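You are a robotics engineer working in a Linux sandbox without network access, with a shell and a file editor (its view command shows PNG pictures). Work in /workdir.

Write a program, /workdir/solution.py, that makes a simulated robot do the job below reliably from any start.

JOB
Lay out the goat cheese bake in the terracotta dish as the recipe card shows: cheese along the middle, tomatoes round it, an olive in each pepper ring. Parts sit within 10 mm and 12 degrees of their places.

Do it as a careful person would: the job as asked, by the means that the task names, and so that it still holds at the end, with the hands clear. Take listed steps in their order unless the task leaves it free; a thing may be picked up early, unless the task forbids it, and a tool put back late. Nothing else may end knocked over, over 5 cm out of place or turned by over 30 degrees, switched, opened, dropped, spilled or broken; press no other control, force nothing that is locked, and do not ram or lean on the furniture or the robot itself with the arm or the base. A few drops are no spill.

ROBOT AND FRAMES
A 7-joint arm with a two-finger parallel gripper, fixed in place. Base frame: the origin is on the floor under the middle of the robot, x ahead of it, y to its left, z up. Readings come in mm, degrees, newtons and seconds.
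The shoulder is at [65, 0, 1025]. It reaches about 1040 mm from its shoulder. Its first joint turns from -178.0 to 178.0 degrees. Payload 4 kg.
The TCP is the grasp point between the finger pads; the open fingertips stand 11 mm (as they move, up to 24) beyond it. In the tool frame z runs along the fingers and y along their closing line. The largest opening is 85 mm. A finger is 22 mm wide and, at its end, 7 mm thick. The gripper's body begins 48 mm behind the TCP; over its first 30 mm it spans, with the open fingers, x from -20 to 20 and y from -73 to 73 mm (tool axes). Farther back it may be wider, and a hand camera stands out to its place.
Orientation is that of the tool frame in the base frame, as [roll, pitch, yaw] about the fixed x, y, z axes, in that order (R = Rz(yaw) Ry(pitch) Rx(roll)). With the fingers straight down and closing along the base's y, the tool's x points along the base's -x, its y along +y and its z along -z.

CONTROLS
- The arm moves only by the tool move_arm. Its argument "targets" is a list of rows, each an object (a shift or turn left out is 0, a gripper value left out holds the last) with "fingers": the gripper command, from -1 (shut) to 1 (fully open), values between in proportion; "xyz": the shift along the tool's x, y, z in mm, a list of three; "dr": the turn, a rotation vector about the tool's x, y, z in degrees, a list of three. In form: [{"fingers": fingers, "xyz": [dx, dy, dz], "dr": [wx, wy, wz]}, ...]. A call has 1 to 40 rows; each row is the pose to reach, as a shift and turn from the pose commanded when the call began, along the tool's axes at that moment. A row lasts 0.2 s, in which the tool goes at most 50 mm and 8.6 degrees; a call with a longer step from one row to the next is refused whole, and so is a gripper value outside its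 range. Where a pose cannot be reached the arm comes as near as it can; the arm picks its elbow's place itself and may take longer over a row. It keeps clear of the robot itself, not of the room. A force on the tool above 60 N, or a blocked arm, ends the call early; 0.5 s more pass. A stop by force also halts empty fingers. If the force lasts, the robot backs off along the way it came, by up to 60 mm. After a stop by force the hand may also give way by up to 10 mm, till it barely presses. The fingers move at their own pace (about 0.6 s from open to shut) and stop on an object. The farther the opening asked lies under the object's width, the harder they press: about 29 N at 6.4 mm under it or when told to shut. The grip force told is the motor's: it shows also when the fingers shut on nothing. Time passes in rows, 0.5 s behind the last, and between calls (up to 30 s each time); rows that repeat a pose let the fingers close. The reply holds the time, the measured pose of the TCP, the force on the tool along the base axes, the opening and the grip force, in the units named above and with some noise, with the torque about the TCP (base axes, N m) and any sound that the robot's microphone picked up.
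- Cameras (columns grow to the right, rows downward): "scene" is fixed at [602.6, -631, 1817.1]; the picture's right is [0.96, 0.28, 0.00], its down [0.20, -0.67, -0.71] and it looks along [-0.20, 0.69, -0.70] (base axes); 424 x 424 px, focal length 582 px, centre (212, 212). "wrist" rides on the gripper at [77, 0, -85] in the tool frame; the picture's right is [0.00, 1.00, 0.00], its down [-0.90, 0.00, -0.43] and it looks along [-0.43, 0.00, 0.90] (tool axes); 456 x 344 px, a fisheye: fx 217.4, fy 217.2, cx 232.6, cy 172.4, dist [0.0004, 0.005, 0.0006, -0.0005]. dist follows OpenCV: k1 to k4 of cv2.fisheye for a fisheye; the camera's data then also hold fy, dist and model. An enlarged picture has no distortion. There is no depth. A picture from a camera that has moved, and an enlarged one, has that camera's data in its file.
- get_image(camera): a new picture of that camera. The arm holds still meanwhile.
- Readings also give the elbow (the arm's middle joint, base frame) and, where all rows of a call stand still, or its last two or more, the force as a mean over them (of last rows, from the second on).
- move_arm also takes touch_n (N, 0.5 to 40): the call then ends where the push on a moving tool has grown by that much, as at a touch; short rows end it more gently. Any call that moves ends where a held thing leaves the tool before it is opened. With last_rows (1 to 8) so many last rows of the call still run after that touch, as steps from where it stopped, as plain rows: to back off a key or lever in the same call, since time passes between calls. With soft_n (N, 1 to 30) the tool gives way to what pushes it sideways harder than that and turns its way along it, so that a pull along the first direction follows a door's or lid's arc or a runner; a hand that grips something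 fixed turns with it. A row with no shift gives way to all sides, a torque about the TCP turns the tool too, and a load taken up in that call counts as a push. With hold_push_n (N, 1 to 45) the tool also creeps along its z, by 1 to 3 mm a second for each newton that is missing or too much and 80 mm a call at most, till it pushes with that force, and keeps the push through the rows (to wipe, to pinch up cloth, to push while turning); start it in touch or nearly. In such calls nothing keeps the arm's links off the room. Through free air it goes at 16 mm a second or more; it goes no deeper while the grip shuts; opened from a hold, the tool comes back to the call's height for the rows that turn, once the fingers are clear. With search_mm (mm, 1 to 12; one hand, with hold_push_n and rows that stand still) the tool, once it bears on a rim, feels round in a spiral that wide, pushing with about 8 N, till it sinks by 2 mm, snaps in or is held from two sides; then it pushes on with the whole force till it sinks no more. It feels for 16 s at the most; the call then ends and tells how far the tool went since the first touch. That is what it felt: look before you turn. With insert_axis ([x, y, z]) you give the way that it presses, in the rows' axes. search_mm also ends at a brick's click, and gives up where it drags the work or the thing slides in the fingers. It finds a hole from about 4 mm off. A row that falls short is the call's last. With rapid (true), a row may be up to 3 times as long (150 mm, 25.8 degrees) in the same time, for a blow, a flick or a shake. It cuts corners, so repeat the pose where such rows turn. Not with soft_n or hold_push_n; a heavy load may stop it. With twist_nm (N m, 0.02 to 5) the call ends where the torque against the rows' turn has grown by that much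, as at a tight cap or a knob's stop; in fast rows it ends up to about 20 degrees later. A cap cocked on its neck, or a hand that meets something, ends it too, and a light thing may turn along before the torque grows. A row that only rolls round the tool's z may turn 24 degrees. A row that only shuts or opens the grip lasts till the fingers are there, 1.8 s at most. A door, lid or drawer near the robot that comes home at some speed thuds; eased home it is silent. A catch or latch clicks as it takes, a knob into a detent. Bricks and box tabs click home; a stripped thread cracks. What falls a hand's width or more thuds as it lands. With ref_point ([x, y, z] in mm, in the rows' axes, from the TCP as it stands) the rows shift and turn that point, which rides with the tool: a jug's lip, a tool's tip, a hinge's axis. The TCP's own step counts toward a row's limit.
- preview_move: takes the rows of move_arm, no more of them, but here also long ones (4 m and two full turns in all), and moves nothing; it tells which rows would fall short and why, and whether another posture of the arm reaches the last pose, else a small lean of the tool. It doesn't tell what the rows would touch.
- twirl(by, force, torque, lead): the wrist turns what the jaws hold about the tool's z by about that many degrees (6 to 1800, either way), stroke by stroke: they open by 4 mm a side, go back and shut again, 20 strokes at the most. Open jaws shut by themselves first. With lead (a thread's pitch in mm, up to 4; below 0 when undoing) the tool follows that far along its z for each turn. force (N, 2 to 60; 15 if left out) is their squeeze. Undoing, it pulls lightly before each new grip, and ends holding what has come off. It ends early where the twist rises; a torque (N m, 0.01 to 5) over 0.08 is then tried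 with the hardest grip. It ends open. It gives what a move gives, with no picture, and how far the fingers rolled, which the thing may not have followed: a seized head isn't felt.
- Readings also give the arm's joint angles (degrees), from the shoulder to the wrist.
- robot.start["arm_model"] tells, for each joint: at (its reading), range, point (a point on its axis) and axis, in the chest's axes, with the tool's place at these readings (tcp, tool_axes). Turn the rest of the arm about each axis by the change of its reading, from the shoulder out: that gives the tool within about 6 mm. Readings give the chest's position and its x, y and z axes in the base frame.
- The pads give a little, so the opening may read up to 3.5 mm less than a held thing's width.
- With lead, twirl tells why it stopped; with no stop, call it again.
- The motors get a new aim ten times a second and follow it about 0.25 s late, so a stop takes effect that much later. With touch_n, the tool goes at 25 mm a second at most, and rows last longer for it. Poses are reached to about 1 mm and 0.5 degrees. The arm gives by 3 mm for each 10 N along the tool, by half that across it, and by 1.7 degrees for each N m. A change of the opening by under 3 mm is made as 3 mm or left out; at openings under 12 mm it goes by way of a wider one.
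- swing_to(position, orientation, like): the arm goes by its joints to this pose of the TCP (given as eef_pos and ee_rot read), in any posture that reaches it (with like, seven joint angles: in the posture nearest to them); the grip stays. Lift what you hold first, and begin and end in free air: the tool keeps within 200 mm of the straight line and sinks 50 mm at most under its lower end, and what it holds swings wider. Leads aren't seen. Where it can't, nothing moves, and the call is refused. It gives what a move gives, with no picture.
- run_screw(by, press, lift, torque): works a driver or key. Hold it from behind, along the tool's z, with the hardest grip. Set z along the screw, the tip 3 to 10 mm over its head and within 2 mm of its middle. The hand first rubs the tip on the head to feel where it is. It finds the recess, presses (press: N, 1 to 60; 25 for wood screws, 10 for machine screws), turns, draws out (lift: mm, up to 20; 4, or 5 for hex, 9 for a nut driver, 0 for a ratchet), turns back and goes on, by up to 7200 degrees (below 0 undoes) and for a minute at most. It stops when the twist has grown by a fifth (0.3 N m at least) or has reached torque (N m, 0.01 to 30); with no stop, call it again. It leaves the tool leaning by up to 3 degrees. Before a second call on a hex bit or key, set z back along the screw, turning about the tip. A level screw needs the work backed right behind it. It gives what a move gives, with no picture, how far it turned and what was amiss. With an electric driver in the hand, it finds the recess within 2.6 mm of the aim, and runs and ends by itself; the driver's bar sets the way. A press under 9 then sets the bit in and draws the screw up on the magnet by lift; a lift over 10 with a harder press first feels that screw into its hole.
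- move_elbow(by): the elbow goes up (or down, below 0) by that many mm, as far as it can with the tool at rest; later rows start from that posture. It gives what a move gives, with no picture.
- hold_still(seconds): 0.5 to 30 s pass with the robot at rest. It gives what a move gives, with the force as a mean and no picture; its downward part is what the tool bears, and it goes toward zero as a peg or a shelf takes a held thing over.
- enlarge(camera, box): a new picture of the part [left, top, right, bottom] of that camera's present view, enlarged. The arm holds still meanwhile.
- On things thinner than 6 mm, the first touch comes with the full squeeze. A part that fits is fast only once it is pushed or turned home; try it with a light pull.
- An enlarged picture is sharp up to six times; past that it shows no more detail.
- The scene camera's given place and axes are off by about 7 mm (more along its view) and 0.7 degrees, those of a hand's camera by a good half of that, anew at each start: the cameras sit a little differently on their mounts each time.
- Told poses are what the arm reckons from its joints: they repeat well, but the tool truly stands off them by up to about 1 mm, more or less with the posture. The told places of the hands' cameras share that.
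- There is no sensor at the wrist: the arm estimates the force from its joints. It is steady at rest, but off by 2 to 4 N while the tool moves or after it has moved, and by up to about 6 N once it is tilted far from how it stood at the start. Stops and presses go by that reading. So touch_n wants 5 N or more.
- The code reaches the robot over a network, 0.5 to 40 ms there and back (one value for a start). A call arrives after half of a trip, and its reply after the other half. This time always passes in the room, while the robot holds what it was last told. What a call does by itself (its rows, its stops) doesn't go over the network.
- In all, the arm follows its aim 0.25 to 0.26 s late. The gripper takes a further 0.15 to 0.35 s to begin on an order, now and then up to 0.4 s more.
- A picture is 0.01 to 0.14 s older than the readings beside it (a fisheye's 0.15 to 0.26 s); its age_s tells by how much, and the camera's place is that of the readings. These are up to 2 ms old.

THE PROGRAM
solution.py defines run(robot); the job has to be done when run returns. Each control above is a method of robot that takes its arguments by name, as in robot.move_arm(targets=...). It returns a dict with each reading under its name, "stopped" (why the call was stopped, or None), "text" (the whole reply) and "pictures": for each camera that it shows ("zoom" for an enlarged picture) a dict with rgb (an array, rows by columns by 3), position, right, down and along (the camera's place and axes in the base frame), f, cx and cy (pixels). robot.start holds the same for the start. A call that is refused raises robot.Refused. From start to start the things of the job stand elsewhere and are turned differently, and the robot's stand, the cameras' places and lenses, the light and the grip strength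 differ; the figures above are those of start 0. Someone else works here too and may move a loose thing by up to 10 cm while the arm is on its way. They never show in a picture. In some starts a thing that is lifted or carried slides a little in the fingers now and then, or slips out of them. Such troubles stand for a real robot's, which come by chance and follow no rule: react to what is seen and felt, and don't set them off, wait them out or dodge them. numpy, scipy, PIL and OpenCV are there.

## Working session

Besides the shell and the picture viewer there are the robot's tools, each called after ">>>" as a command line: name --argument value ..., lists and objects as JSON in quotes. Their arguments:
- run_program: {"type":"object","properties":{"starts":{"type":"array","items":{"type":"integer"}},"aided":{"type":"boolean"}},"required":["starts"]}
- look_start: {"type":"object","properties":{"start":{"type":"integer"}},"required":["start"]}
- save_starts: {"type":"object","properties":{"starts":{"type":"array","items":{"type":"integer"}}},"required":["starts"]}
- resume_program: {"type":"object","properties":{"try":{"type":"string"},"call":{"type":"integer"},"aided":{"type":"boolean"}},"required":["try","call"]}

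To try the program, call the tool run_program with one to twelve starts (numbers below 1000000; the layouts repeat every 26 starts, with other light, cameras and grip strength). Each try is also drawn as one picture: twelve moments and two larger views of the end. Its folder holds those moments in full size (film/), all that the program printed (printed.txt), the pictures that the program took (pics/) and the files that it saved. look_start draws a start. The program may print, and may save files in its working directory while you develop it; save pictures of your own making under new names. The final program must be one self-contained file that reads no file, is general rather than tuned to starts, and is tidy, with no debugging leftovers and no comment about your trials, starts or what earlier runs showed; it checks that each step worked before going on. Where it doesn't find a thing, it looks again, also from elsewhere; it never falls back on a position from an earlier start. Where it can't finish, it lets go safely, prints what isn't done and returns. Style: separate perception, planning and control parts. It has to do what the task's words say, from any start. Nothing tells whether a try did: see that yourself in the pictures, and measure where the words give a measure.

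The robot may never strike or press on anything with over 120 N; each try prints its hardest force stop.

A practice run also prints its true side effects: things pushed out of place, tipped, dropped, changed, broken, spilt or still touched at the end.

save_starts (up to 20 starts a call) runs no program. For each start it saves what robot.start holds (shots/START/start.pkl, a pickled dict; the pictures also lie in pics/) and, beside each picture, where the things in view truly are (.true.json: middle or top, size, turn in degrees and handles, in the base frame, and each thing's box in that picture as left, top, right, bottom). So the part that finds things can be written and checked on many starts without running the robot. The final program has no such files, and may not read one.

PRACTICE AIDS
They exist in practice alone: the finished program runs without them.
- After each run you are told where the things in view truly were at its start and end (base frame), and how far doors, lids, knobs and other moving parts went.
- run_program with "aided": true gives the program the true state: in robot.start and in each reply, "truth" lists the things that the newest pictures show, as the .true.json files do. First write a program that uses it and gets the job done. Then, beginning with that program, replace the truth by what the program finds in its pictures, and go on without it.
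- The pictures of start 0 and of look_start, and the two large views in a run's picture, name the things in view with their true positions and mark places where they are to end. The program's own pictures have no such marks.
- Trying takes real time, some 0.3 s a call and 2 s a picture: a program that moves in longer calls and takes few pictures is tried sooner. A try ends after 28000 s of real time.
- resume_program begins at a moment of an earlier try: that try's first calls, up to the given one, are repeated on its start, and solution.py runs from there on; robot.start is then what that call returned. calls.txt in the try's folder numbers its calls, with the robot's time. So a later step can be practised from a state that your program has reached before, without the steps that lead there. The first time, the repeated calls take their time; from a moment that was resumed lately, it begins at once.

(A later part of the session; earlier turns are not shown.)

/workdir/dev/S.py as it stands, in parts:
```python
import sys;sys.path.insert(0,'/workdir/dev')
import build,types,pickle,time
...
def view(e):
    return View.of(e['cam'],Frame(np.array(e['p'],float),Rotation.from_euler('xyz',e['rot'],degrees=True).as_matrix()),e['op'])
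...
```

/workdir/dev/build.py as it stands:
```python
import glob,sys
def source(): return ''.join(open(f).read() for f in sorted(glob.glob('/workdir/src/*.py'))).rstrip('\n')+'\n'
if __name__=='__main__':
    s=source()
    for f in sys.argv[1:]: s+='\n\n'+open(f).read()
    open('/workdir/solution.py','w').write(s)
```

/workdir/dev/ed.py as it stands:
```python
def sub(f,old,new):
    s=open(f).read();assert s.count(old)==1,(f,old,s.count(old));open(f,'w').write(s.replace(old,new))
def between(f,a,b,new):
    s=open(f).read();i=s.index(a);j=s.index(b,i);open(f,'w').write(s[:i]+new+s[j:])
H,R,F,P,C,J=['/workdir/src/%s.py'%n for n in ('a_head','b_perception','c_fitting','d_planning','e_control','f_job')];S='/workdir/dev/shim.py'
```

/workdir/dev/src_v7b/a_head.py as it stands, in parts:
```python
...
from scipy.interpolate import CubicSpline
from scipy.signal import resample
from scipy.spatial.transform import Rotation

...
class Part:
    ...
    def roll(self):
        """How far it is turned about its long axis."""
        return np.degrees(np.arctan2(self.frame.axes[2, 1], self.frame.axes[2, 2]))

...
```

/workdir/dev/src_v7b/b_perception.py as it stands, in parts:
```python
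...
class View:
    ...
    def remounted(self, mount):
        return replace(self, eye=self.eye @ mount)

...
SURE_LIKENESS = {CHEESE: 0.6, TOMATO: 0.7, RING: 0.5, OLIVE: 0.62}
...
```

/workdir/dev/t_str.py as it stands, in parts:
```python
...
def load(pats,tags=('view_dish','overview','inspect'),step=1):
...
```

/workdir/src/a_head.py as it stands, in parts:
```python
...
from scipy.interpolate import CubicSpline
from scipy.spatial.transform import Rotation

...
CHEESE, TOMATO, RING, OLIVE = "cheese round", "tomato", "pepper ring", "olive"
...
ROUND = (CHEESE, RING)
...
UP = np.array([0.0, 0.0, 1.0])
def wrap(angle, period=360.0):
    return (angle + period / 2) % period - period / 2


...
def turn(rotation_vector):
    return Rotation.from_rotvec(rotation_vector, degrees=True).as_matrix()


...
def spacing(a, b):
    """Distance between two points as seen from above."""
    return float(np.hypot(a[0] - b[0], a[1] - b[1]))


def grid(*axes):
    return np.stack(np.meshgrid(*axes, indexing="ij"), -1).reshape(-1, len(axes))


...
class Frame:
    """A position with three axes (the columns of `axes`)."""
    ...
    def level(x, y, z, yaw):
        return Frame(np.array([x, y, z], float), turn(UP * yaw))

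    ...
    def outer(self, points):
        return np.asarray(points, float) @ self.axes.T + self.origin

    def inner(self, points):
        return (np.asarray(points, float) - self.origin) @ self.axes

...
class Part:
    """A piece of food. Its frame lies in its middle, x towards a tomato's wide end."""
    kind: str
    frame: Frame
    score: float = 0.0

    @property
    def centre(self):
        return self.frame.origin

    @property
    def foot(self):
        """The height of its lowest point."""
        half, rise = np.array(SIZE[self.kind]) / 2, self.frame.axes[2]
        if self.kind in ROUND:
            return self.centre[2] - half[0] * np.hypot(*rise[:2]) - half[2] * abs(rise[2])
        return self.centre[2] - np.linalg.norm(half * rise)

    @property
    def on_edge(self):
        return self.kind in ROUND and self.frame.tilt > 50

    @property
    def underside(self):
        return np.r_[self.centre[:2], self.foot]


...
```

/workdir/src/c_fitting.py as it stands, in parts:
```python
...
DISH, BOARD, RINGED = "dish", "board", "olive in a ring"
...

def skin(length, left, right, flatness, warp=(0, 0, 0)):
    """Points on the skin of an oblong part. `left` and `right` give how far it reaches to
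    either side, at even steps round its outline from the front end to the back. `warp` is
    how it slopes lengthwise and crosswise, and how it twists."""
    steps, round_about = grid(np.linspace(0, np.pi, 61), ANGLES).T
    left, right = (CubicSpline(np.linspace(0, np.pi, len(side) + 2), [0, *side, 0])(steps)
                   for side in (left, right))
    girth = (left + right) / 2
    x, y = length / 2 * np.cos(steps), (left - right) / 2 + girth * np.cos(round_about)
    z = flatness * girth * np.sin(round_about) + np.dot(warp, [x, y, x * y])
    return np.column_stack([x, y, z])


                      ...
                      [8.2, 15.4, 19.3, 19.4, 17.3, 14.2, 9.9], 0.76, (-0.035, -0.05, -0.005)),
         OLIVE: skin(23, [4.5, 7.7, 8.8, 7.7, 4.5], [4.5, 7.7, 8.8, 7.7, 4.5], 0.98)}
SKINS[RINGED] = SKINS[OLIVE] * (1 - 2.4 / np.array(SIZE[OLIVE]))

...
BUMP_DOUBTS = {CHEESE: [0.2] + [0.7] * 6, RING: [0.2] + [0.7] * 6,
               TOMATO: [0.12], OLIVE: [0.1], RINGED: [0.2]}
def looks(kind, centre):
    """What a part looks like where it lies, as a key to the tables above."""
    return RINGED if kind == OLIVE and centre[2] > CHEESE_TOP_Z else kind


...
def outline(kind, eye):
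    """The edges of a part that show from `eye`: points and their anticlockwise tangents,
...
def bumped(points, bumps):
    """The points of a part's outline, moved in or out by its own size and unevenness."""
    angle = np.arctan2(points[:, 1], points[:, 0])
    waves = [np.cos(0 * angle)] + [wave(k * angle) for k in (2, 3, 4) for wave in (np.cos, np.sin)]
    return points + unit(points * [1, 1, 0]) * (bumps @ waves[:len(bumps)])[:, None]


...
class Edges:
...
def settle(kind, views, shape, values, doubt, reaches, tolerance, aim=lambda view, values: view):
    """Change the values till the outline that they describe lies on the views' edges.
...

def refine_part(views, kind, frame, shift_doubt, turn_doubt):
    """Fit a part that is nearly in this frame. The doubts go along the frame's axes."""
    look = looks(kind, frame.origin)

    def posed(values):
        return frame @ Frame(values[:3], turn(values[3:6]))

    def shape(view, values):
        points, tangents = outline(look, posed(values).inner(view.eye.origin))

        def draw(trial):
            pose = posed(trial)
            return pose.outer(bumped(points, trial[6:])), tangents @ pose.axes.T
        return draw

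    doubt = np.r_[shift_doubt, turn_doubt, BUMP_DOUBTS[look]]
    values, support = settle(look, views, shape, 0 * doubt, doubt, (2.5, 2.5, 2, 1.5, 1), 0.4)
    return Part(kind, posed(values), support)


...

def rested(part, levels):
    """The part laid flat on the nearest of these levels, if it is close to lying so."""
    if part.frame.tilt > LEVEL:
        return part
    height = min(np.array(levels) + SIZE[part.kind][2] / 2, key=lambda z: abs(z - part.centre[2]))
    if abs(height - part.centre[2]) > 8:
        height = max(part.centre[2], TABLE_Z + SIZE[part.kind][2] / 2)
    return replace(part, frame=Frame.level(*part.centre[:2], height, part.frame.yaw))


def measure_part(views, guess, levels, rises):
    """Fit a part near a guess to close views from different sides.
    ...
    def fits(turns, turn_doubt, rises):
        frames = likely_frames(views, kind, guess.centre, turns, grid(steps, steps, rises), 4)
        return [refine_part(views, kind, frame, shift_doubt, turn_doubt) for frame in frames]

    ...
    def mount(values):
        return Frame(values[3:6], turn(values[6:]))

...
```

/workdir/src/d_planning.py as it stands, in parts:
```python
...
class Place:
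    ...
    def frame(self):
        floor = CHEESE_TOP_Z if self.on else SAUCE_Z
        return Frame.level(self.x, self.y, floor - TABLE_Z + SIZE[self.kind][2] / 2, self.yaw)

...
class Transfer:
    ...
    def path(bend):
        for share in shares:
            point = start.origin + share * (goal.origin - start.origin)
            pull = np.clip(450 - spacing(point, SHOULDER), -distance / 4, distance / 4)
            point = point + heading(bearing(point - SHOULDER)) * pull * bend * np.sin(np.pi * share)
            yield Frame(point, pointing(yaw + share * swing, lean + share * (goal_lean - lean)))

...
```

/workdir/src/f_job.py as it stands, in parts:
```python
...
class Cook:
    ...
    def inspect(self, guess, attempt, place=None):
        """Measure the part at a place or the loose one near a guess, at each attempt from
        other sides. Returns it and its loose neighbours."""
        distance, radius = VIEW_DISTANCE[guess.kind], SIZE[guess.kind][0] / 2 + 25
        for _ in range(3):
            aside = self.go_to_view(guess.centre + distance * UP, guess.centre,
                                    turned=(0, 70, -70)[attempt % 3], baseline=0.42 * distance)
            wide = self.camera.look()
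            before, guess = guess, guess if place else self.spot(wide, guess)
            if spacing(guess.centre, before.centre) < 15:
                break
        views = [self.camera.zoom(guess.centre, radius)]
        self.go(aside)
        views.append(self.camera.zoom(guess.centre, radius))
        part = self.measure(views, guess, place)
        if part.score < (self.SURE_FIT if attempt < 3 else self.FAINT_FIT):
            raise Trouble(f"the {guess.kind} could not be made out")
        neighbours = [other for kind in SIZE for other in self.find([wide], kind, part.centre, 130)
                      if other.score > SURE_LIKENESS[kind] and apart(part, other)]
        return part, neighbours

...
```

```bash
cd /workdir/dev; cp -r ../src src_v8; cat > /tmp/e5.py <<'E'
import sys; sys.path.insert(0,'/workdir/dev')
from ed import *
sub(H,'''    """A piece of food. Its frame lies in its middle, x towards a tomato's wide end."""
    kind: str
    frame: Frame
    score: float = 0.0
''','''    """A piece of food. Its frame lies in its middle, x towards a tomato's wide end.
    A tomato that has rolled over about x keeps a level frame and has a roll."""
    kind: str
    frame: Frame
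    score: float = 0.0
    roll: float = 0.0
''')
sub(H,"from scipy.spatial","from scipy.signal import resample\nfrom scipy.spatial")
new=open('/workdir/dev/src_v7b/c_fitting.py').read()
i=new.index('def skin(');j=new.index('         OLIVE: skin(')
between(F,'def skin(','SKINS[RINGED]',new[i:j]+'''         OLIVE: skin(23, 8.8, np.outer([4.5, 7.7, 8.8, 7.7, 4.5], [1, 0.98, 1, 0.98]))}
''')
between(F,'def refine_part','def rested','''def refine_part(views, part, shift_doubt, turn_doubt):
    """Fit a part that is nearly as given. The doubts go along the axes of its frame."""
    look, rolled = looks(part.kind, part.centre), Frame(0 * UP, turn([part.roll, 0, 0]))

    def posed(values):
        return part.frame @ Frame(values[:3], turn(values[3:6]))

    def shape(view, values):
        points, tangents = outline(look, (posed(values) @ rolled).inner(view.eye.origin))

        def draw(trial):
            pose = posed(trial) @ rolled
            return pose.outer(bumped(points, trial[6:])), tangents @ pose.axes.T
        return draw

    doubt = np.r_[shift_doubt, turn_doubt, BUMP_DOUBTS[look]]
    values, support = settle(look, views, shape, 0 * doubt, doubt, (2.5, 2.5, 2, 1.5, 1), 0.4)
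    return replace(part, frame=posed(values), score=support)


def recheck_part(views, part):
    """Fit a part again that should still be as it was."""
    yaw_doubt = 0.01 if part.kind in ROUND else 5
    return refine_part(views, part, [3, 3, 0.5], [0.01, 0.01, yaw_doubt])


''')
sub(F,"return [refine_part(views, kind, frame, shift_doubt, turn_doubt) for frame in frames]","return [refine_part(views, Part(kind, frame), shift_doubt, turn_doubt) for frame in frames]")
E
python3 /tmp/e5.py; cd ..; cat > dev/t_roll4.py <<'E'
from S import *
import glob,re
from multiprocessing import Pool
cv2.setNumThreads(0)
def cases(run,want,limit):
    L=pickle.load(open('/workdir/runs/%s/log.pkl'%run,'rb'));Fi=pickle.load(open('/workdir/runs/%s/fits.pkl'%run,'rb'))['fits'];out=[];seen=set()
    for name,idx,kind,go,ga,ro,ra,sc in Fi:
        if name!='measure_part' or kind!=TOMATO or None in idx or tuple(idx) in seen: continue
        T=[t for i in idx for t in L[i]['truth'] or [] if 'tomato'==t['name'][-6:]]
        t=min(T,key=lambda t:spacing(t['centre'],go)) if T else None
        cls='false' if t is None or spacing(t['centre'],go)>30 else 'far' if spacing(t['centre'],go)>14 else 'rolled' if t['tilt']>20 else 'up'
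        if cls in want: seen.add(tuple(idx));out.append((run,cls,[L[i] for i in idx],go,ga,sc,t))
    return out[::max(1,len(out)//limit)]
def one(c):
    run,cls,E,go,ga,sc,t=c
    V=[view(e).remounted(mount(e['mount'])) for e in E];z=(t['centre'][2]+(t['tilt']>20) if cls!='false' else go[2])
    g=Part(TOMATO,Frame(np.r_[go[:2],z],ga))
    p=measure_part(V,g,[z-16.5],np.arange(-6,7,3));t0=time.time()
    R=[refine_part(V,Part(TOMATO,p.frame@Frame.level(0,0,0,yaw),0,roll),[5,5,3],[.01,.01,10]) for yaw,roll in grid([0,180],range(40,330,20))]
    r=max(R,key=attrgetter('score'))
    def err(q): return '%.1f %3.0f'%(spacing(q.centre,t['centre']),wrap(q.frame.yaw-t['yaw'],180)) if cls!='false' else ''
    return cls,'%s %s tilt %3.0f old %.2f | up %.2f %s | rolled %.2f %4.0f %s  %.1fs'%(run,cls,t['tilt'] if t else 0,sc,p.score,err(p),r.score,wrap(r.roll),err(r),time.time()-t0),sc,p.score,r.score
C=[]
for run in ('034_start22','047_start44','047_start50','047_start8','067_start8','069_start50'):
    try: C+=cases(run,('rolled',),7)+cases(run,('false',),5)
    except Exception as e: print(run,e)
for run in ('047_start45','047_start47','047_start48','047_start51','047_start53','047_start54','047_start55','047_start56','061_start7','045_start39'): C+=cases(run,('up',),12)
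with Pool(2) as P: R=P.map(one,C)
for r in sorted(R):
    if r[0]!='up': print(r[1])
U=np.array([r[2:] for r in R if r[0]=='up']);print(len(U),'old',np.percentile(U[:,0],[0,5,25,50,90]).round(2),'new',np.percentile(U[:,1],[0,5,25,50,90]).round(2),'rolled-up',np.percentile(U[:,2]-U[:,1],[0,50,95,100]).round(2))
for r in R:
    if r[0]=='up' and (r[3]<.6 or r[4]>r[3]): print(r[1])
E
export OMP_NUM_THREADS=1 OPENBLAS_NUM_THREADS=1; time python3 dev/t_roll4.py
```

```text
047_start50 false tilt   0 old 0.14 | up 0.10  | rolled 0.12  -40   0.8s
047_start50 false tilt   0 old 0.15 | up 0.11  | rolled 0.11  -40   0.8s
047_start50 false tilt   1 old 0.33 | up 0.35  | rolled 0.38  120   0.8s
047_start50 false tilt  47 old 0.12 | up 0.11  | rolled 0.15  120   0.9s
047_start50 false tilt  47 old 0.12 | up 0.12  | rolled 0.13   40   0.8s
047_start50 false tilt  47 old 0.14 | up 0.14  | rolled 0.14  -60   0.8s
067_start8 false tilt   0 old 0.11 | up 0.12  | rolled 0.14 -180   0.8s
067_start8 false tilt   0 old 0.11 | up 0.13  | rolled 0.13 -140   0.8s
067_start8 false tilt   0 old 0.12 | up 0.12  | rolled 0.12  160   0.9s
067_start8 false tilt   0 old 0.13 | up 0.13  | rolled 0.13 -120   0.8s
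067_start8 false tilt   0 old 0.14 | up 0.14  | rolled 0.17 -180   0.8s
067_start8 false tilt   0 old 0.15 | up 0.15  | rolled 0.18  160   0.8s
067_start8 false tilt   0 old 0.16 | up 0.16  | rolled 0.17 -140   0.8s
067_start8 false tilt   0 old 0.16 | up 0.17  | rolled 0.18   40   0.8s
067_start8 false tilt   0 old 0.16 | up 0.20  | rolled 0.24 -100   0.9s
069_start50 false tilt   0 old 0.12 | up 0.14  | rolled 0.15 -120   0.8s
069_start50 false tilt   0 old 0.13 | up 0.14  | rolled 0.13  120   0.9s
069_start50 false tilt   0 old 0.14 | up 0.12  | rolled 0.14   40   0.8s
069_start50 false tilt   1 old 0.28 | up 0.36  | rolled 0.38  120   0.9s
069_start50 false tilt   1 old 0.33 | up 0.35  | rolled 0.30 -160   0.9s
034_start22 rolled tilt 117 old 0.48 | up 0.64 1.8   2 | rolled 0.62  140 2.6  -0  0.8s
034_start22 rolled tilt 117 old 0.59 | up 0.55 2.2  -1 | rolled 0.62  140 2.0  -0  0.9s
047_start44 rolled tilt 158 old 0.51 | up 0.57 1.0   2 | rolled 0.64  160 0.7  -1  0.8s
047_start44 rolled tilt 158 old 0.56 | up 0.56 0.9   4 | rolled 0.64 -100 2.2   2  0.9s
047_start50 rolled tilt  47 old 0.35 | up 0.31 6.1   2 | rolled 0.36   40 7.0   4  0.8s
047_start50 rolled tilt  47 old 0.38 | up 0.36 5.3  -0 | rolled 0.42 -120 6.4  -3  0.8s
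047_start50 rolled tilt  50 old 0.33 | up 0.35 3.2 -10 | rolled 0.35 -140 4.4 -11  0.8s
047_start50 rolled tilt  50 old 0.33 | up 0.41 2.5  19 | rolled 0.44  160 1.8  18  0.8s
047_start50 rolled tilt  50 old 0.34 | up 0.33 4.2   6 | rolled 0.37   40 5.0   1  0.8s
047_start50 rolled tilt  50 old 0.35 | up 0.33 18.3  22 | rolled 0.32 -180 18.9  23  0.8s
047_start50 rolled tilt  50 old 0.35 | up 0.33 8.1 -23 | rolled 0.33  -40 8.6 -24  0.9s
047_start50 rolled tilt 123 old 0.54 | up 0.53 1.2   3 | rolled 0.70  120 1.1   2  0.9s
047_start8 rolled tilt 166 old 0.53 | up 0.55 0.6   1 | rolled 0.68 -180 0.7  -0  0.9s
047_start8 rolled tilt 166 old 0.53 | up 0.57 2.3  -6 | rolled 0.64 -180 2.3  -3  0.8s
067_start8 rolled tilt 166 old 0.34 | up 0.35 2.1   9 | rolled 0.47 -180 1.5   5  0.9s
067_start8 rolled tilt 166 old 0.38 | up 0.38 0.6  -4 | rolled 0.49 -120 0.9  -5  0.8s
067_start8 rolled tilt 166 old 0.39 | up 0.41 1.1  -1 | rolled 0.47  -60 1.4  -5  0.9s
067_start8 rolled tilt 166 old 0.39 | up 0.52 3.0  -6 | rolled 0.49  -60 2.7  -9  0.8s
067_start8 rolled tilt 166 old 0.40 | up 0.41 3.4  -9 | rolled 0.47  -60 3.3 -10  0.8s
067_start8 rolled tilt 166 old 0.41 | up 0.38 2.4  -6 | rolled 0.53  -60 2.5 -10  0.9s
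067_start8 rolled tilt 166 old 0.42 | up 0.47 0.8  -1 | rolled 0.53  160 0.8   2  0.8s
067_start8 rolled tilt 166 old 0.43 | up 0.46 2.0  -1 | rolled 0.48 -160 1.8   1  0.9s
067_start8 rolled tilt 166 old 0.45 | up 0.45 3.1  -2 | rolled 0.48  -40 3.3  -5  0.9s
067_start8 rolled tilt 166 old 0.45 | up 0.46 1.3   4 | rolled 0.61 -160 1.3   2  0.9s
067_start8 rolled tilt 166 old 0.46 | up 0.52 1.4   0 | rolled 0.59 -160 2.0   2  0.9s
067_start8 rolled tilt 166 old 0.47 | up 0.47 1.9  -2 | rolled 0.49   60 1.4   2  0.9s
067_start8 rolled tilt 166 old 0.50 | up 0.50 0.8   2 | rolled 0.59  160 1.5   1  0.9s
069_start50 rolled tilt 123 old 0.32 | up 0.38 2.9  14 | rolled 0.41   40 2.4   5  0.8s
069_start50 rolled tilt 123 old 0.34 | up 0.36 2.9  14 | rolled 0.39  -40 2.4  10  0.9s
069_start50 rolled tilt 123 old 0.39 | up 0.43 1.9  13 | rolled 0.40  140 1.5  10  0.9s
069_start50 rolled tilt 123 old 0.40 | up 0.43 1.8   1 | rolled 0.53  -60 2.9   1  0.9s
069_start50 rolled tilt 123 old 0.42 | up 0.45 1.7   1 | rolled 0.53  160 1.0   1  0.9s
069_start50 rolled tilt 123 old 0.46 | up 0.52 2.9   4 | rolled 0.59  140 2.0   3  0.8s
069_start50 rolled tilt 123 old 0.56 | up 0.55 1.4   2 | rolled 0.69  120 1.2   3  0.9s
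121 old [0.49 0.59 0.73 0.77 0.81] new [0.5  0.6  0.76 0.8  0.85] rolled-up [-0.29 -0.17 -0.03 -0.  ]
047_start47 up tilt   0 old 0.73 | up 0.60 1.0   3 | rolled 0.58 -120 2.2  -2  0.8s
047_start54 up tilt   0 old 0.58 | up 0.58 2.1   0 | rolled 0.56 -140 2.2  -0  0.8s
047_start54 up tilt   0 old 0.57 | up 0.60 2.5   0 | rolled 0.55 -160 2.6   3  0.8s
047_start56 up tilt   0 old 0.54 | up 0.51 2.1   3 | rolled 0.45 -120 1.9   0  0.8s
061_start7 up tilt   0 old 0.58 | up 0.58 1.6   0 | rolled 0.51 -180 2.1  -1  0.8s
045_start39 up tilt   0 old 0.49 | up 0.50 1.3   2 | rolled 0.49 -140 1.3   2  0.8s
045_start39 up tilt   0 old 0.63 | up 0.58 1.4   1 | rolled 0.51 -120 2.4   1  0.8s
real	1m34.591s
user	3m0.416s
sys	0m2.564s
```

```bash
cd /workdir; grep -n 'LIKENESS' src/b_perception.py; awk '$1>=460 && $1<=770' runs/069_start50/trace.txt | grep 'find_parts tomato' | cut -c1-200 | head -50
```

```text
83:LEAST_LIKENESS = {CHEESE: 0.42, TOMATO: 0.45, RING: 0.25, OLIVE: 0.4}
84:SURE_LIKENESS = {CHEESE: 0.6, TOMATO: 0.7, RING: 0.5, OLIVE: 0.62}
250:    peaks = (scores == ndimage.maximum_filter(scores, 17)) & (scores > LEAST_LIKENESS[kind])
 465.7 find_parts tomato (687,24)0.95 (451,334)0.81 (437,518)0.77 (525,468)0.74 (389,456)0.71 (359,388)0.71 (391,902)0.68
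 483.9 find_parts tomato (525,462)0.90 (451,330)0.87 (435,514)0.86 (389,452)0.83 (359,382)0.83
 488.2 find_parts tomato (683,28)0.94
 496.8 find_parts tomato (525,462)0.90 (451,330)0.87 (435,514)0.86 (389,452)0.83 (361,382)0.83
 508.8 find_parts tomato (685,26)0.91 (359,388)0.74 (443,522)0.73 (453,332)0.72 (389,458)0.70 (527,474)0.65
 527.5 find_parts tomato (525,462)0.90 (451,330)0.87 (435,512)0.86 (389,452)0.83 (361,382)0.82
 535.7 find_parts tomato (683,26)0.94
 553.6 find_parts tomato (689,24)0.90 (385,450)0.80 (435,514)0.79 (525,464)0.78 (447,328)0.74 (359,382)0.73 (383,896)0.64
 570.5 find_parts tomato (525,462)0.90 (451,330)0.87 (435,514)0.86 (389,452)0.83 (359,382)0.83
 574.3 find_parts tomato (683,26)0.91
 582.4 find_parts tomato (525,462)0.90 (451,330)0.87 (435,514)0.86 (361,382)0.83 (389,452)0.83
 594.7 find_parts tomato (687,24)0.95 (451,334)0.81 (437,518)0.77 (525,468)0.74 (389,458)0.72 (361,390)0.70 (391,902)0.70
 612.3 find_parts tomato (525,462)0.90 (451,330)0.86 (437,514)0.86 (361,382)0.83 (389,452)0.83
 617.0 find_parts tomato (391,880)0.51
 619.5 find_parts tomato (393,880)0.48
 633.1 find_parts tomato (685,28)0.91 (441,522)0.74 (359,388)0.74 (453,332)0.72 (387,458)0.70 (525,472)0.67
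 650.9 find_parts tomato (523,462)0.90 (451,330)0.86 (435,514)0.86 (389,454)0.83 (359,384)0.83
 664.0 find_parts tomato (689,24)0.90 (385,452)0.81 (435,516)0.79 (523,464)0.78 (449,332)0.72 (359,384)0.72 (381,898)0.63
 680.9 find_parts tomato (524,462)0.90 (450,330)0.86 (434,514)0.86 (388,454)0.83 (360,382)0.82
 685.5 find_parts tomato (391,882)0.46
 688.0 find_parts tomato (391,880)0.46
 695.6 find_parts tomato (522,462)0.90 (450,330)0.87 (434,512)0.86 (388,452)0.83 (360,382)0.83
 718.0 find_parts tomato (686,26)0.95 (450,334)0.80 (436,518)0.77 (524,468)0.74 (388,458)0.71 (358,388)0.71 (390,904)0.69
 733.6 find_parts tomato (524,462)0.90 (450,330)0.87 (434,514)0.86 (388,452)0.83 (360,382)0.82
 745.4 find_parts tomato (684,28)0.91 (358,388)0.73 (452,332)0.73 (442,524)0.73 (386,458)0.69 (526,474)0.68
 762.9 find_parts tomato (524,462)0.90 (450,330)0.87 (434,514)0.86 (388,454)0.83 (358,382)0.82
 767.0 find_parts tomato (682,28)0.94
 768.8 find_parts tomato (682,28)0.94
```

```bash
cd /workdir; cat src/b_perception.py | sed -n '60,295p'
```

```text
def sample(image, pixels):
    """The image's values at these pixels, given as an array of any shape by 2."""
    flat = pixels.reshape(-1, 2).astype(np.float32)
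    rows = np.resize(flat, (len(flat) // 1024 + 1, 1024, 2))
    values = cv2.remap(image, rows, None, cv2.INTER_LINEAR, borderMode=cv2.BORDER_REPLICATE)
    values = values.reshape(-1, *image.shape[2:])[:len(flat)]
    return values.reshape(pixels.shape[:-1] + image.shape[2:])


def ramp(values, low, high):
    return np.clip((values - low) / (high - low), 0, 1).astype(np.float32)


def slopes(image, blur):
    """The image's gradient as complex numbers."""
    smooth = cv2.GaussianBlur(image, (0, 0), blur)
    return (cv2.Sobel(smooth, -1, 1, 0) + 1j * cv2.Sobel(smooth, -1, 0, 1)) / 8


# ======================================================================================
# Perception: finding things roughly
# ======================================================================================

LEAST_LIKENESS = {CHEESE: 0.42, TOMATO: 0.45, RING: 0.25, OLIVE: 0.4}
SURE_LIKENESS = {CHEESE: 0.6, TOMATO: 0.7, RING: 0.5, OLIVE: 0.62}


def find_card(view):
    """The frame of the recipe card, a white sloping rectangle, or None."""
    white = view.picture["rgb"].min(2).astype(np.float32)
    white = np.minimum(white / np.percentile(white, 97), 1)

    def border(poses, inset):
        across = np.linspace(-1, 1, 9) * (CARD_WIDTH / 2 - 20)
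        along = np.linspace(20, CARD_LENGTH - 20, 7)
        u, v = np.r_[grid(across, [inset, CARD_LENGTH - inset]),
                     grid(np.array([-1, 1]) * (CARD_WIDTH / 2 - inset), along)].T
        flat = poses[:, :1] + 1j * poses[:, 1:2] + np.exp(1j * np.radians(poses[:, 2:])) * (
            v * np.cos(CARD_SLOPE) + 1j * u)
        height = np.broadcast_to(TABLE_Z + 3 + v * np.sin(CARD_SLOPE), flat.shape)
        return np.stack([flat.real, flat.imag, height], -1)

    def best(poses, image, inset):
        inside, outside = (border(poses, side * inset) for side in (1, -1))
        step = sample(image, view.project(inside)) - sample(image, view.project(outside))
        scores = (np.clip(step, -0.35, 0.35) * (view.shows(inside) & view.shows(outside))).mean(1)
        return poses[scores.argmax()], scores.max()

    poses = np.array([[*(SHOULDER + radius * heading(side))[:2], side + skew]
                      for radius in range(450, 1000, 20)
                      for side in np.arange(-105, 105, np.degrees(20 / radius))
                      for skew in range(-35, 36, 5)])
    blank = cv2.GaussianBlur(cv2.morphologyEx(white, cv2.MORPH_CLOSE, np.ones((7, 7))), (0, 0), 2)
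    pose, score = best(poses, blank, 18)
    for inset, step in ((10, 4), (5, 1.5)):
        nearby = grid(*[np.arange(-6, 7)] * 3) * [step, step, step / 4]
        pose, score = best(pose + nearby, white, inset)
    return Frame.level(pose[0], pose[1], TABLE_Z + 3, pose[2]) if score > 0.1 else None


def wood_tone(view, card):
    """The table's colour, taken in front of the card. Other colours are judged against it."""
    points = card.outer(grid(np.arange(-120, -10, 5), np.arange(-450, 450, 5), [0]))
    tones = sample(view.tones, view.project(points[view.shows(points)]))
    return (np.median(tones, 0) * [1, 1, 0]).astype(np.float32)


@dataclass(frozen=True, eq=False)
class TopView:
    """A square of the table, redrawn from one picture as if seen from straight above."""
    CELL = 2.0
    points: np.ndarray
    tones: np.ndarray
    shown: np.ndarray

    @staticmethod
    def of(view, centre, reach, height, card, wood):
        steps = np.arange(-reach, reach + 1, TopView.CELL)
        x, y = np.meshgrid(centre[0] + steps, centre[1] + steps)
        points = np.stack([x, y, np.full_like(x, height)], -1)
        shown = view.shows(points)
        for share in (0, 0.15, 0.3, 0.45):
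            shown &= card_distance(card, points + share * (view.eye.origin - points)) > 8
        blur = max(0.3, 0.5 * TopView.CELL * view.pixels_per_mm(centre))
        tones = sample(cv2.GaussianBlur(view.tones, (0, 0), blur), view.project(points))
        return TopView(points, tones - wood, shown)

    @staticmethod
    def band(inner, outer):
        reach = int(outer / TopView.CELL)
        y, x = np.mgrid[-reach:reach + 1, -reach:reach + 1] * TopView.CELL
        return (np.hypot(x, y) >= inner) & (np.hypot(x, y) <= outer), x + 1j * y

    def mean(self, image, inner, outer):
        """The image's mean between two distances from each cell."""
        band, _ = self.band(inner, outer)
        return cv2.filter2D(image.astype(np.float32), -1, band / band.sum())

    def morph(self, image, operation, radius):
        return cv2.morphologyEx(image.astype(np.float32), operation,
                                self.band(0, radius)[0].astype(np.uint8))

    @cached_property
    def edges(self):
        """The direction across any edge at each cell, as a complex number squared."""
        square = (slopes(self.tones, 0.7) ** 2).sum(-1)
        return square / (np.abs(square) + 0.012 ** 2) * self.shown

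    def follows(self, band, across):
        """How well the edges round each cell follow a band with these directions across it."""
        wanted = band * np.exp(2j * np.angle(across)) / band.sum()
        return (cv2.filter2D(self.edges.real, -1, wanted.real)
                + cv2.filter2D(self.edges.imag, -1, wanted.imag))

    def roundness(self, radius):
        return self.follows(*self.band(radius - 2.5, radius + 2.5))

    def squareness(self, length, width):
        """How well the edges round each cell follow such a rectangle, turned any way."""
        scores, offset = [], self.band(0, length / 2 + 4)[1]
        for along in np.exp(1j * np.radians(range(0, 180, 15))):
            local = offset / along
            past_end, past_side = np.abs(local.real) - length / 2, np.abs(local.imag) - width / 2
            scores.append(self.follows(np.abs(np.maximum(past_end, past_side)) <= 2.5,
                                       along * np.where(past_end > past_side, 1, 1j)))
        return np.max(scores, 0)

    def likeness(self, kind):
        """How much each cell looks like the middle of such a part, up to about 1."""
        red, yellow, light = cv2.split(self.tones)
        green = ramp(yellow - red, 0.08, 0.22) * ramp(light, 3.0, 3.5) * self.shown
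        no_ring = ramp(-self.mean(green, 10, 22), -0.25, -0.1)
        if kind == CHEESE:
            white = ramp(-red - yellow, 0.06, 0.18) * ramp(light, 4.2, 4.5)
            flat_or_on_edge = np.maximum(self.roundness(24), 0.8 * self.squareness(48, 20))
            return flat_or_on_edge * ramp(self.mean(white, 0, 19), 0.1, 0.5) * no_ring
        if kind == RING:
            return 1.5 * (self.mean(green, 13, 22) - self.mean(green, 27, 33)
                          - 0.5 * self.mean(green, 0, 6))
        if kind == TOMATO:
            usual = cv2.medianBlur((255 * ramp(red, 0, 2.55)).astype(np.uint8), 55) / 100
            ripe = ramp(red - usual, 0.15, 0.5) * ramp(red - yellow, 0.15, 0.35) * self.shown
            return self.mean(ripe, 0, 17) - self.mean(ripe, 36, 42)
        dark = ramp(self.morph(light + 0.5 * yellow, cv2.MORPH_BLACKHAT, 16), 0.2, 0.7)
        streak = cv2.dilate(self.mean(dark, 0, 4), self.band(17, 20)[0].astype(np.uint8))
        return ((self.mean(dark, 0, 7) - 0.5 * self.mean(dark, 14, 19) - 0.5 * streak) * no_ring
                * ramp(-self.mean(red + yellow, 0, 6), -0.35, -0.1)
                * ramp(self.mean(light, 16, 26), 4.0, 4.5))

    def blackness(self):
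        """How much each cell looks like the middle of an olive that lies in the sauce."""
        red, yellow, light = cv2.split(self.tones)
        black = (ramp(-self.morph(light + 1.7 * red, cv2.MORPH_OPEN, 4), -4.45, -4.0)
                 * ramp(-red, -0.3, -0.15) * ramp(red - yellow, 0.05, 0.2))
        sauce = self.mean(ramp(red, 0.1, 0.25), 12, 20)
        return (ramp(self.mean(black, 0, 7) - self.mean(black, 13, 18), 0.2, 0.55)
                * ramp(self.roundness(9), 0.2, 0.5) * ramp(sauce, 0.1, 0.3))

    def patches(self, mask, radius):
        """The outlines of the mask's patches, without anything thinner than two radii."""
        solid = self.morph(ndimage.binary_fill_holes(mask), cv2.MORPH_OPEN, radius)
        contours, _ = cv2.findContours(solid.astype(np.uint8), cv2.RETR_EXTERNAL,
                                       cv2.CHAIN_APPROX_NONE)
        return [self.points[cells[:, 0, 1], cells[:, 0, 0], :2].astype(np.float32)
                for cells in contours if len(cells) > 20]


def blend(views, measure, centre, reach, height, card, wood):
    """The mean over the views of a measure of their top views; steep views count most."""
    total = weights = 0
    for view in views:
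        top = TopView.of(view, centre, reach, height, card, wood)
        steepness = unit(view.eye.origin - top.points)[..., 2]
        weight = ramp(top.mean(top.shown, 0, 16), 0.7, 1) * steepness ** 6
        total, weights = total + weight * measure(top), weights + weight
    return top, total / (weights + 0.04)


def find_parts(views, kind, centre, reach, card, wood, dish):
    """Likely places of such parts round a centre, the likeliest first."""
    def likeness(top):
        scores = top.likeness(kind)
        if kind == OLIVE:
            scores = np.maximum(scores, top.blackness() * (rim_distance(dish, top.points) < -8))
        return top.morph(scores, cv2.MORPH_DILATE, 3)

    middle = TABLE_Z + 6 + SIZE[kind][2] / 2
    height = middle + (8 if kind == CHEESE else 0)
    top, scores = blend(views, likeness, centre, reach, height, card, wood)
    scores = cv2.GaussianBlur(scores, (0, 0), 1.5)
    peaks = (scores == ndimage.maximum_filter(scores, 17)) & (scores > LEAST_LIKENESS[kind])
    parts = [Part(kind, Frame.level(*point[:2], middle, 0), score)
             for point, score in zip(top.points[peaks], scores[peaks])]
    return sorted(parts, key=lambda part: -part.score)


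def likeliest(parts, point):
    """Which of these finds is most likely the part that was last seen at this point."""
    def merit(part):
        distance = spacing(part.centre, point)
        return part.score + 0.25 * (distance < 25) - distance / 800

    return max(parts, key=merit)


def apart(part, other):
    """Whether two finds are far enough from each other to be two things."""
    return spacing(part.centre, other.centre) > (SIZE[part.kind][1] + SIZE[other.kind][1]) / 2 - 4


def find_dish(view, centre, card, wood):
    """The frame of the dish, a large red oval, or None. The frame lies on the table."""
    top = TopView.of(view, centre, 450, RIM_Z, card, wood)
    for patch in top.patches(top.shown & (top.tones @ [1, -0.5, 0] > 0.16), 40):
        (x, y), (width, length), angle = cv2.fitEllipse(cv2.convexHull(patch))
        if np.abs(np.array([length, width]) / 2 - DISH_RADII).max() < 30:
            return Frame.level(x, y, TABLE_Z, angle + 90)
    return None


def find_board(views, centre, card, wood):
    """The frame of the cutting board, a rectangle paler than the table, or None."""
    top, pale = blend(views, lambda top: ramp(top.tones @ [-1, -1, 0], 0, 0.45),
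                      centre, 700, BOARD_Z, card, wood)
    pale, points = pale[::2, ::2].astype(np.float32), top.points[::2, ::2]
    cells = grid(*[np.arange(-52, 53)] * 2, [0])[:, [1, 0, 2]] * 2 * TopView.CELL
    best, board = 0.25, None
    for yaw in range(0, 180, 3):
        outside = (np.abs(cells @ turn(UP * yaw))[:, :2] - BOARD_SIZE / 2).max(1).reshape(105, 105)
        border = -np.sign(outside) * (np.abs(outside) < 14)
        scores = cv2.filter2D(pale, -1, 2 * border / np.abs(border).sum())
        if scores.max() > best:
            best, board = scores.max(), Frame.level(*points.reshape(-1, 3)[scores.argmax()], yaw)
    return board
```

```bash
cd /workdir/dev; cp src_v8/*.py ../src/; cat > /tmp/e6.py <<'E'
import sys; sys.path.insert(0,'/workdir/dev')
from ed import *
sub(J,'''        if part.score < (self.SURE_FIT if attempt < 3 else self.FAINT_FIT):
''','''        lenient = attempt > 2
        if part.kind == TOMATO:  # one that has rolled over fits poorly, but its colour tells
            lenient = attempt > 0 and (place or guess.score > SURE_LIKENESS[TOMATO])
        if part.score < (self.FAINT_FIT if lenient else self.SURE_FIT):
''')
E
python3 /tmp/e6.py; cd ..; python3 dev/build.py dev/shim.py
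```

```text
(no output)
```

>>> run_program --starts '[15,52,17]' --aided true

```text
start 15: the program ran to its end; ended at 745 s after 509 calls; force stops 0; side effects: none; picture: runs/070_start15/film.png
truly, at the start (base frame, mm): terracotta dish middle [410.0, 368.0, 762.0], turned -40.0 degrees; plum tomato middle [94.0, 617.0, 760.0], turned 38.0 degrees; plum tomato middle [146.0, 544.0, 760.0], turned 45.0 degrees; plum tomato middle [164.0, 666.0, 760.0], turned 42.0 degrees; plum tomato middle [216.0, 593.0, 760.0], turned 29.0 degrees; plum tomato middle [233.0, 715.0, 760.0], turned 30.0 degrees; plum tomato middle [285.0, 642.0, 760.0], turned 44.0 degrees; goat cheese round middle [359.0, 145.0, 750.0], turned -34.0 degrees; pepper ring middle [655.0, 194.0, 757.0], turned 106.0 degrees; black olive middle [620.0, 150.0, 760.0], turned -101.0 degrees; goat cheese round middle [533.0, 94.0, 762.0], turned -153.0 degrees; pepper ring middle [263.0, 211.0, 745.0], turned 123.0 degrees; black olive middle [430.0, 91.0, 748.0], turned 116.0 degrees; goat cheese round middle [740.0, 184.0, 750.0], turned 14.0 degrees; pepper ring middle [666.0, -60.0, 757.0], turned -160.0 degrees; black olive middle [795.0, 2.0, 749.0], turned 47.0 degrees
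truly, at the end (base frame, mm): terracotta dish middle [410.0, 368.0, 762.0], turned -40.0 degrees; plum tomato middle [434.0, 282.0, 768.0], turned -24.0 degrees; plum tomato middle [385.0, 455.0, 768.0], turned -24.0 degrees; plum tomato middle [499.0, 361.0, 768.0], turned -56.0 degrees; plum tomato middle [321.0, 379.0, 768.0], turned -57.0 degrees; plum tomato middle [452.0, 419.0, 768.0], turned -41.0 degrees; plum tomato middle [371.0, 320.0, 768.0], turned -39.0 degrees; goat cheese round middle [410.0, 368.0, 761.0], turned -61.0 degrees; pepper ring middle [364.0, 406.0, 776.0], turned 141.0 degrees; black olive middle [410.0, 369.0, 780.0], turned 137.0 degrees; goat cheese round middle [455.0, 330.0, 761.0], turned -162.0 degrees; pepper ring middle [410.0, 368.0, 776.0], turned 128.0 degrees; black olive middle [364.0, 406.0, 780.0], turned -41.0 degrees; goat cheese round middle [364.0, 407.0, 761.0], turned 49.0 degrees; pepper ring middle [456.0, 329.0, 776.0], turned -113.0 degrees; black olive middle [453.0, 330.0, 780.0], turned 147.0 degrees
Trying again: stopped on the way: stopped in row 5: the held thing left the tool; the commanded pose is now the measured one.
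Trying again: the pepper ring slipped out.
The bake is laid out.

start 52: the program ran to its end; ended at 1059 s after 682 calls; force stops 0; side effects: bake tomato broken; bake tomato broken; picture: runs/070_start52/film.png
truly, at the start (base frame, mm): terracotta dish middle [320.0, 467.0, 762.0], turned -2.0 degrees; plum tomato middle [-31.0, 642.0, 760.0], turned 48.0 degrees; plum tomato middle [33.0, 578.0, 760.0], turned 54.0 degrees; plum tomato middle [29.0, 702.0, 760.0], turned 51.0 degrees; plum tomato middle [93.0, 638.0, 760.0], turned 38.0 degrees; plum tomato middle [90.0, 762.0, 760.0], turned 40.0 degrees; plum tomato middle [153.0, 698.0, 760.0], turned 54.0 degrees; goat cheese round middle [662.0, 279.0, 750.0], turned 77.0 degrees; pepper ring middle [656.0, 55.0, 745.0], turned 20.0 degrees; black olive middle [571.0, 33.0, 748.0], turned -62.0 degrees; goat cheese round middle [233.0, 198.0, 750.0], turned 47.0 degrees; pepper ring middle [300.0, 151.0, 745.0], turned -64.0 degrees; black olive middle [403.0, 34.0, 748.0], turned 169.0 degrees; goat cheese round middle [450.0, 93.0, 762.0], turned -122.0 degrees; pepper ring middle [400.0, 161.0, 757.0], turned -20.0 degrees; black olive middle [539.0, 345.0, 749.0], turned -11.0 degrees
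truly, at the end (base frame, mm): terracotta dish middle [320.0, 468.0, 762.0], turned -2.0 degrees; plum tomato middle [323.0, 531.0, 768.0], turned -2.0 degrees; plum tomato middle [249.0, 521.0, 768.0], turned 13.0 degrees; plum tomato middle [317.0, 405.0, 768.0], turned -2.0 degrees; plum tomato middle [396.0, 516.0, 768.0], turned -20.0 degrees; plum tomato middle [243.0, 421.0, 768.0], turned -20.0 degrees; plum tomato middle [392.0, 412.0, 767.0], turned 14.0 degrees; goat cheese round middle [260.0, 471.0, 761.0], turned 120.0 degrees; pepper ring middle [262.0, 471.0, 776.0], turned 91.0 degrees; black olive middle [379.0, 467.0, 779.0], turned 2.0 degrees; goat cheese round middle [321.0, 468.0, 761.0], turned 44.0 degrees; pepper ring middle [321.0, 467.0, 776.0], turned -52.0 degrees; black olive middle [261.0, 475.0, 780.0], turned 178.0 degrees; goat cheese round middle [380.0, 463.0, 761.0], turned -109.0 degrees; pepper ring middle [380.0, 465.0, 776.0], turned -85.0 degrees; black olive middle [320.0, 469.0, 780.0], turned -8.0 degrees
The bake is laid out.

start 17: the program ran to its end; ended at 673 s after 442 calls; force stops 0; side effects: bake tomato broken; picture: runs/070_start17/film.png
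truly, at the start (base frame, mm): terracotta dish middle [309.0, 413.0, 762.0], turned -46.0 degrees; plum tomato middle [-16.0, 611.0, 760.0], turned 49.0 degrees; plum tomato middle [49.0, 548.0, 760.0], turned 55.0 degrees; plum tomato middle [44.0, 672.0, 760.0], turned 52.0 degrees; plum tomato middle [108.0, 609.0, 760.0], turned 39.0 degrees; plum tomato middle [103.0, 733.0, 760.0], turned 41.0 degrees; plum tomato middle [167.0, 670.0, 760.0], turned 55.0 degrees; goat cheese round middle [518.0, -55.0, 756.0], turned -35.0 degrees; pepper ring middle [317.0, 178.0, 745.0], turned 112.0 degrees; black olive middle [570.0, -21.0, 748.0], turned -36.0 degrees; goat cheese round middle [569.0, 149.0, 762.0], turned 139.0 degrees; pepper ring middle [416.0, 22.0, 745.0], turned 14.0 degrees; black olive middle [539.0, 75.0, 760.0], turned 161.0 degrees; goat cheese round middle [226.0, 253.0, 750.0], turned 7.0 degrees; pepper ring middle [672.0, 1.0, 745.0], turned -123.0 degrees; black olive middle [583.0, 335.0, 748.0], turned -1.0 degrees
truly, at the end (base frame, mm): terracotta dish middle [309.0, 413.0, 762.0], turned -46.0 degrees; plum tomato middle [355.0, 457.0, 768.0], turned -46.0 degrees; plum tomato middle [295.0, 504.0, 768.0], turned -29.0 degrees; plum tomato middle [222.0, 429.0, 768.0], turned -62.0 degrees; plum tomato middle [398.0, 396.0, 768.0], turned -63.0 degrees; plum tomato middle [325.0, 324.0, 768.0], turned -30.0 degrees; plum tomato middle [265.0, 367.0, 768.0], turned -46.0 degrees; goat cheese round middle [351.0, 370.0, 761.0], turned 40.0 degrees; pepper ring middle [267.0, 455.0, 776.0], turned 141.0 degrees; black olive middle [311.0, 411.0, 780.0], turned 135.0 degrees; goat cheese round middle [309.0, 412.0, 761.0],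 turned -131.0 degrees; pepper ring middle [310.0, 412.0, 776.0], turned 88.0 degrees; black olive middle [270.0, 455.0, 780.0], turned -51.0 degrees; goat cheese round middle [268.0, 455.0, 761.0], turned 6.0 degrees; pepper ring middle [352.0, 369.0, 776.0], turned -34.0 degrees; black olive middle [353.0, 369.0, 780.0], turned 135.0 degrees
The bake is laid out.
```

```bash
cd /workdir; for r in 070_start15 070_start52 070_start17; do echo == $r; grep -E 'move_arm 3 .*/(31.9|29.9|32.6|27.9|25.9|28.6) |hold_still.*/(31.9|29.9|32.6|27.9|25.9|28.6|45.0) ' runs/$r/trace.txt | grep -v 'move_arm 3 T' | sed -E 's/\[[-0-9., ]*\] F \[[-0-9., ]*\]//; s/j7 [-0-9,]*//' | cut -c1-150; grep END runs/$r/trace.txt; done
```

```text
== 070_start15
  64.7   #35 hold_still 0   op 47.7/45.0 g 10.1   HELD [-0.4  0.6 16.9] yaw -1 tilt 0
  98.6   #60 hold_still 0   op 47.1/45.0 g 9.9   HELD [ 0.4 -0.  16.4] yaw -64 tilt 0
 128.2   #84 hold_still 0   op 47.1/45.0 g 9.5   HELD [-1.3  0.1 16.1] yaw -67 tilt 0
 191.5   #123 hold_still 0   op 47.1/45.0 g 8.7   HELD [-0.7  0.2 16.5] yaw -168 tilt 0
 226.4   #147 move_arm 3   op 36.5/32.6 g 16.7   HELD [-1.   0.4 17.8] yaw 0 tilt 0
 227.4   #148 hold_still 0   op 36.5/32.6 g 16.6   HELD [-1.   0.4 17.8] yaw -1 tilt 0
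 266.0   #173 move_arm 3   op 35.5/32.6 g 15.0   HELD [-1.9  1.  16.5] yaw -1 tilt 1
 267.1   #174 hold_still 0   op 35.5/32.6 g 15.2   HELD [-1.9  1.  16.5] yaw -1 tilt 1
 275.7   #178 move_arm 3   op 35.5/32.6 g 14.2   HELD [-1.4  1.2 17.8] yaw -2 tilt 1
 307.9   #200 move_arm 3   op 32.9/29.9 g 14.3   HELD [-0.5 -0.7 16.8] yaw -1 tilt 1
 308.9   #201 hold_still 0   op 32.9/29.9 g 13.9   HELD [-0.5 -0.7 16.8] yaw -1 tilt 1
 346.6   #225 move_arm 3   op 32.5/29.9 g 9.6   HELD [-1.5 -0.6 15.8] yaw -1 tilt 0
 347.6   #226 hold_still 0   op 32.5/29.9 g 9.7   HELD [-1.5 -0.6 15.8] yaw -1 tilt 0
 387.1   #250 move_arm 3   op 32.5/29.9 g 7.8   HELD [-0.9 -1.2 16.8] yaw -0 tilt 0
 388.1   #251 hold_still 0   op 32.5/29.9 g 7.8   HELD [-1.5 -0.4 16.6] yaw -0 tilt 0
 396.7   #255 move_arm 3   op 32.5/29.9 g 7.6   HELD [-1.2 -0.9 16.8] yaw -1 tilt 0
 425.4   #276 move_arm 3   op 35.1/31.9 g 12.1   HELD [-0.7  0.4 16.7] yaw 1 tilt 0
 426.4   #277 hold_still 0   op 35.1/31.9 g 11.4   HELD [-0.7  0.4 16.7] yaw 1 tilt 0
 744.6 END worst 5.1 7.0 : c1/0 c0/0 c1/0 t1/0 t2/1 t5/1 t3/0 t1/0 t1/1 p1/0 p0/0 p1/0 o1/1 o1/3 o3/7r53
== 070_start52
  64.7   #34 hold_still 0   op 47.3/45.0 g 11.5   HELD [-0.2 -0.3 16.5] yaw 47 tilt 0
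 100.7   #59 hold_still 0   op 47.6/45.0 g 11.0   HELD [-1.1  0.3 18.3] yaw 2 tilt 0
 168.0   #99 hold_still 0   op 46.8/45.0 g 10.8   HELD [-0.5 -0.1 16.6] yaw -137 tilt 0
 204.3   #123 move_arm 3   op 35.5/32.6 g 13.9   HELD [-0.7  1.1 17. ] yaw -0 tilt 1
 205.3   #124 hold_still 0   op 35.5/32.6 g 13.1   HELD [-0.7  1.1 17. ] yaw -0 tilt 1
 241.6   #148 move_arm 3   op 35.5/32.6 g 14.3   HELD [-0.7  0.3 17.5] yaw -1 tilt 2
 242.6   #149 hold_still 0   op 35.5/32.6 g 13.5   HELD [-0.8  0.2 17.5] yaw -1 tilt 2
 282.3   #174 move_arm 3   op 34.3/31.9 g 11.5   HELD [-0.3  0.5 16.1] yaw 1 tilt 0
 283.3   #175 hold_still 0   op 34.3/31.9 g 11.6   HELD [-0.3  0.6 16.1] yaw 1 tilt 0
 322.1   #199 move_arm 3   op 32.0/29.9 g 11.9   HELD [-2.1 -0.2 14.7] yaw 1 tilt 0
 323.2   #200 hold_still 0   op 32.0/29.9 g 11.4   HELD [-2.1 -0.2 14.7] yaw 1 tilt 0
 361.9   #224 move_arm 3   op 39.3/29.9 g 0.1  stopped in row 3: the held thing left the tool; the commande 
 362.9   #225 hold_still 0   op 29.9/29.9 g 1.5   HELD [-0.1 -0.3 16.1] yaw 2 tilt 3
 364.4   #226 move_arm 3   op 28.4/25.9 g 12.1   HELD [-0.1 -0.  15.9] yaw 2 tilt 3
 365.4   #227 hold_still 0   op 28.1/25.9 g 12.6   HELD [-0.1 -0.  15.9] yaw 2 tilt 3
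 378.0   #233 move_arm 3   op 32.5/32.6 g 0.1   
 379.0   #234 hold_still 0   op 32.5/32.6 g 0.0   
 381.7   #236 move_arm 3   op 32.5/32.6 g 0.0   
 402.9   #251 move_arm 3   op 34.9/31.9 g 11.8   HELD [-1.5  0.1 16.4] yaw 0 tilt 1
 404.0   #252 hold_still 0   op 34.9/31.9 g 12.2   HELD [-1.5  0.1 16.4] yaw 0 tilt 1
1059.3 END worst 5.0 6.0 : c1/0 c1/0 c3/0 t1/2 t1/2 t2/0 t2/2 t3/0 t2/0 p2/0 p1/0 p1/0 o5/0 o1/6 o2/4r125
== 070_start17
  67.6   #35 hold_still 0   op 47.3/45.0 g 10.5   HELD [-0.  -0.3 16.7] yaw -53 tilt 0
 103.0   #62 hold_still 0   op 47.3/45.0 g 10.7   HELD [ 0.6  0.1 16.9] yaw 124 tilt 0
 170.2   #100 hold_still 0   op 47.6/45.0 g 11.0   HELD [ 0.9  0.4 15. ] yaw -64 tilt 17
 206.8   #124 move_arm 3   op 33.6/31.9 g 8.1   HELD [-0.5 -0.9 18.4] yaw 0 tilt 0
 207.8   #125 hold_still 0   op 33.6/31.9 g 7.8   HELD [-0.5 -0.9 18.4] yaw 0 tilt 0
 247.6   #150 move_arm 3   op 32.5/32.6 g 7.3   HELD [-0.   0.3 18.4] yaw -1 tilt 1
 248.7   #151 hold_still 0   op 32.5/32.6 g 7.0   HELD [-0.   0.3 18.4] yaw -1 tilt 1
 257.4   #155 move_arm 3   op 32.5/32.6 g 6.4   HELD [-0.6  0.6 18.5] yaw -1 tilt 1
 290.7   #177 move_arm 3   op 34.5/31.9 g 10.5   HELD [-0.5 -0.6 16.1] yaw -0 tilt 0
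 291.8   #178 hold_still 0   op 34.5/31.9 g 10.5   HELD [-0.5 -0.6 16.1] yaw -0 tilt 0
 330.8   #202 move_arm 3   op 32.5/29.9 g 12.1   HELD [ 0.1 -1.4 16.8] yaw 0 tilt 1
 331.8   #203 hold_still 0   op 32.5/29.9 g 12.6   HELD [ 0.1 -1.4 16.8] yaw 0 tilt 1
 374.2   #229 move_arm 3   op 32.8/29.9 g 12.3   HELD [-0.1 -1.  16.6] yaw -0 tilt 1
 375.2   #230 hold_still 0   op 32.8/29.9 g 12.1   HELD [-0.1 -1.  16.6] yaw -0 tilt 1
 384.0   #234 move_arm 3   op 32.8/29.9 g 11.8   HELD [-0.1 -1.  16.4] yaw -1 tilt 1
 414.3   #255 move_arm 3   op 34.8/31.9 g 13.6   HELD [ 0.7 -0.2 15.7] yaw 0 tilt 1
 415.4   #256 hold_still 0   op 35.1/31.9 g 13.5   HELD [ 0.7 -0.2 15.7] yaw 0 tilt 1
 672.5 END worst 3.6 5.0 : c1/0 c1/0 c0/0 t2/0 t1/0 t3/0 t2/0 t1/0 t4/0 p1/0 p1/0 p2/0 o3/5 o3/1 o2/1
```

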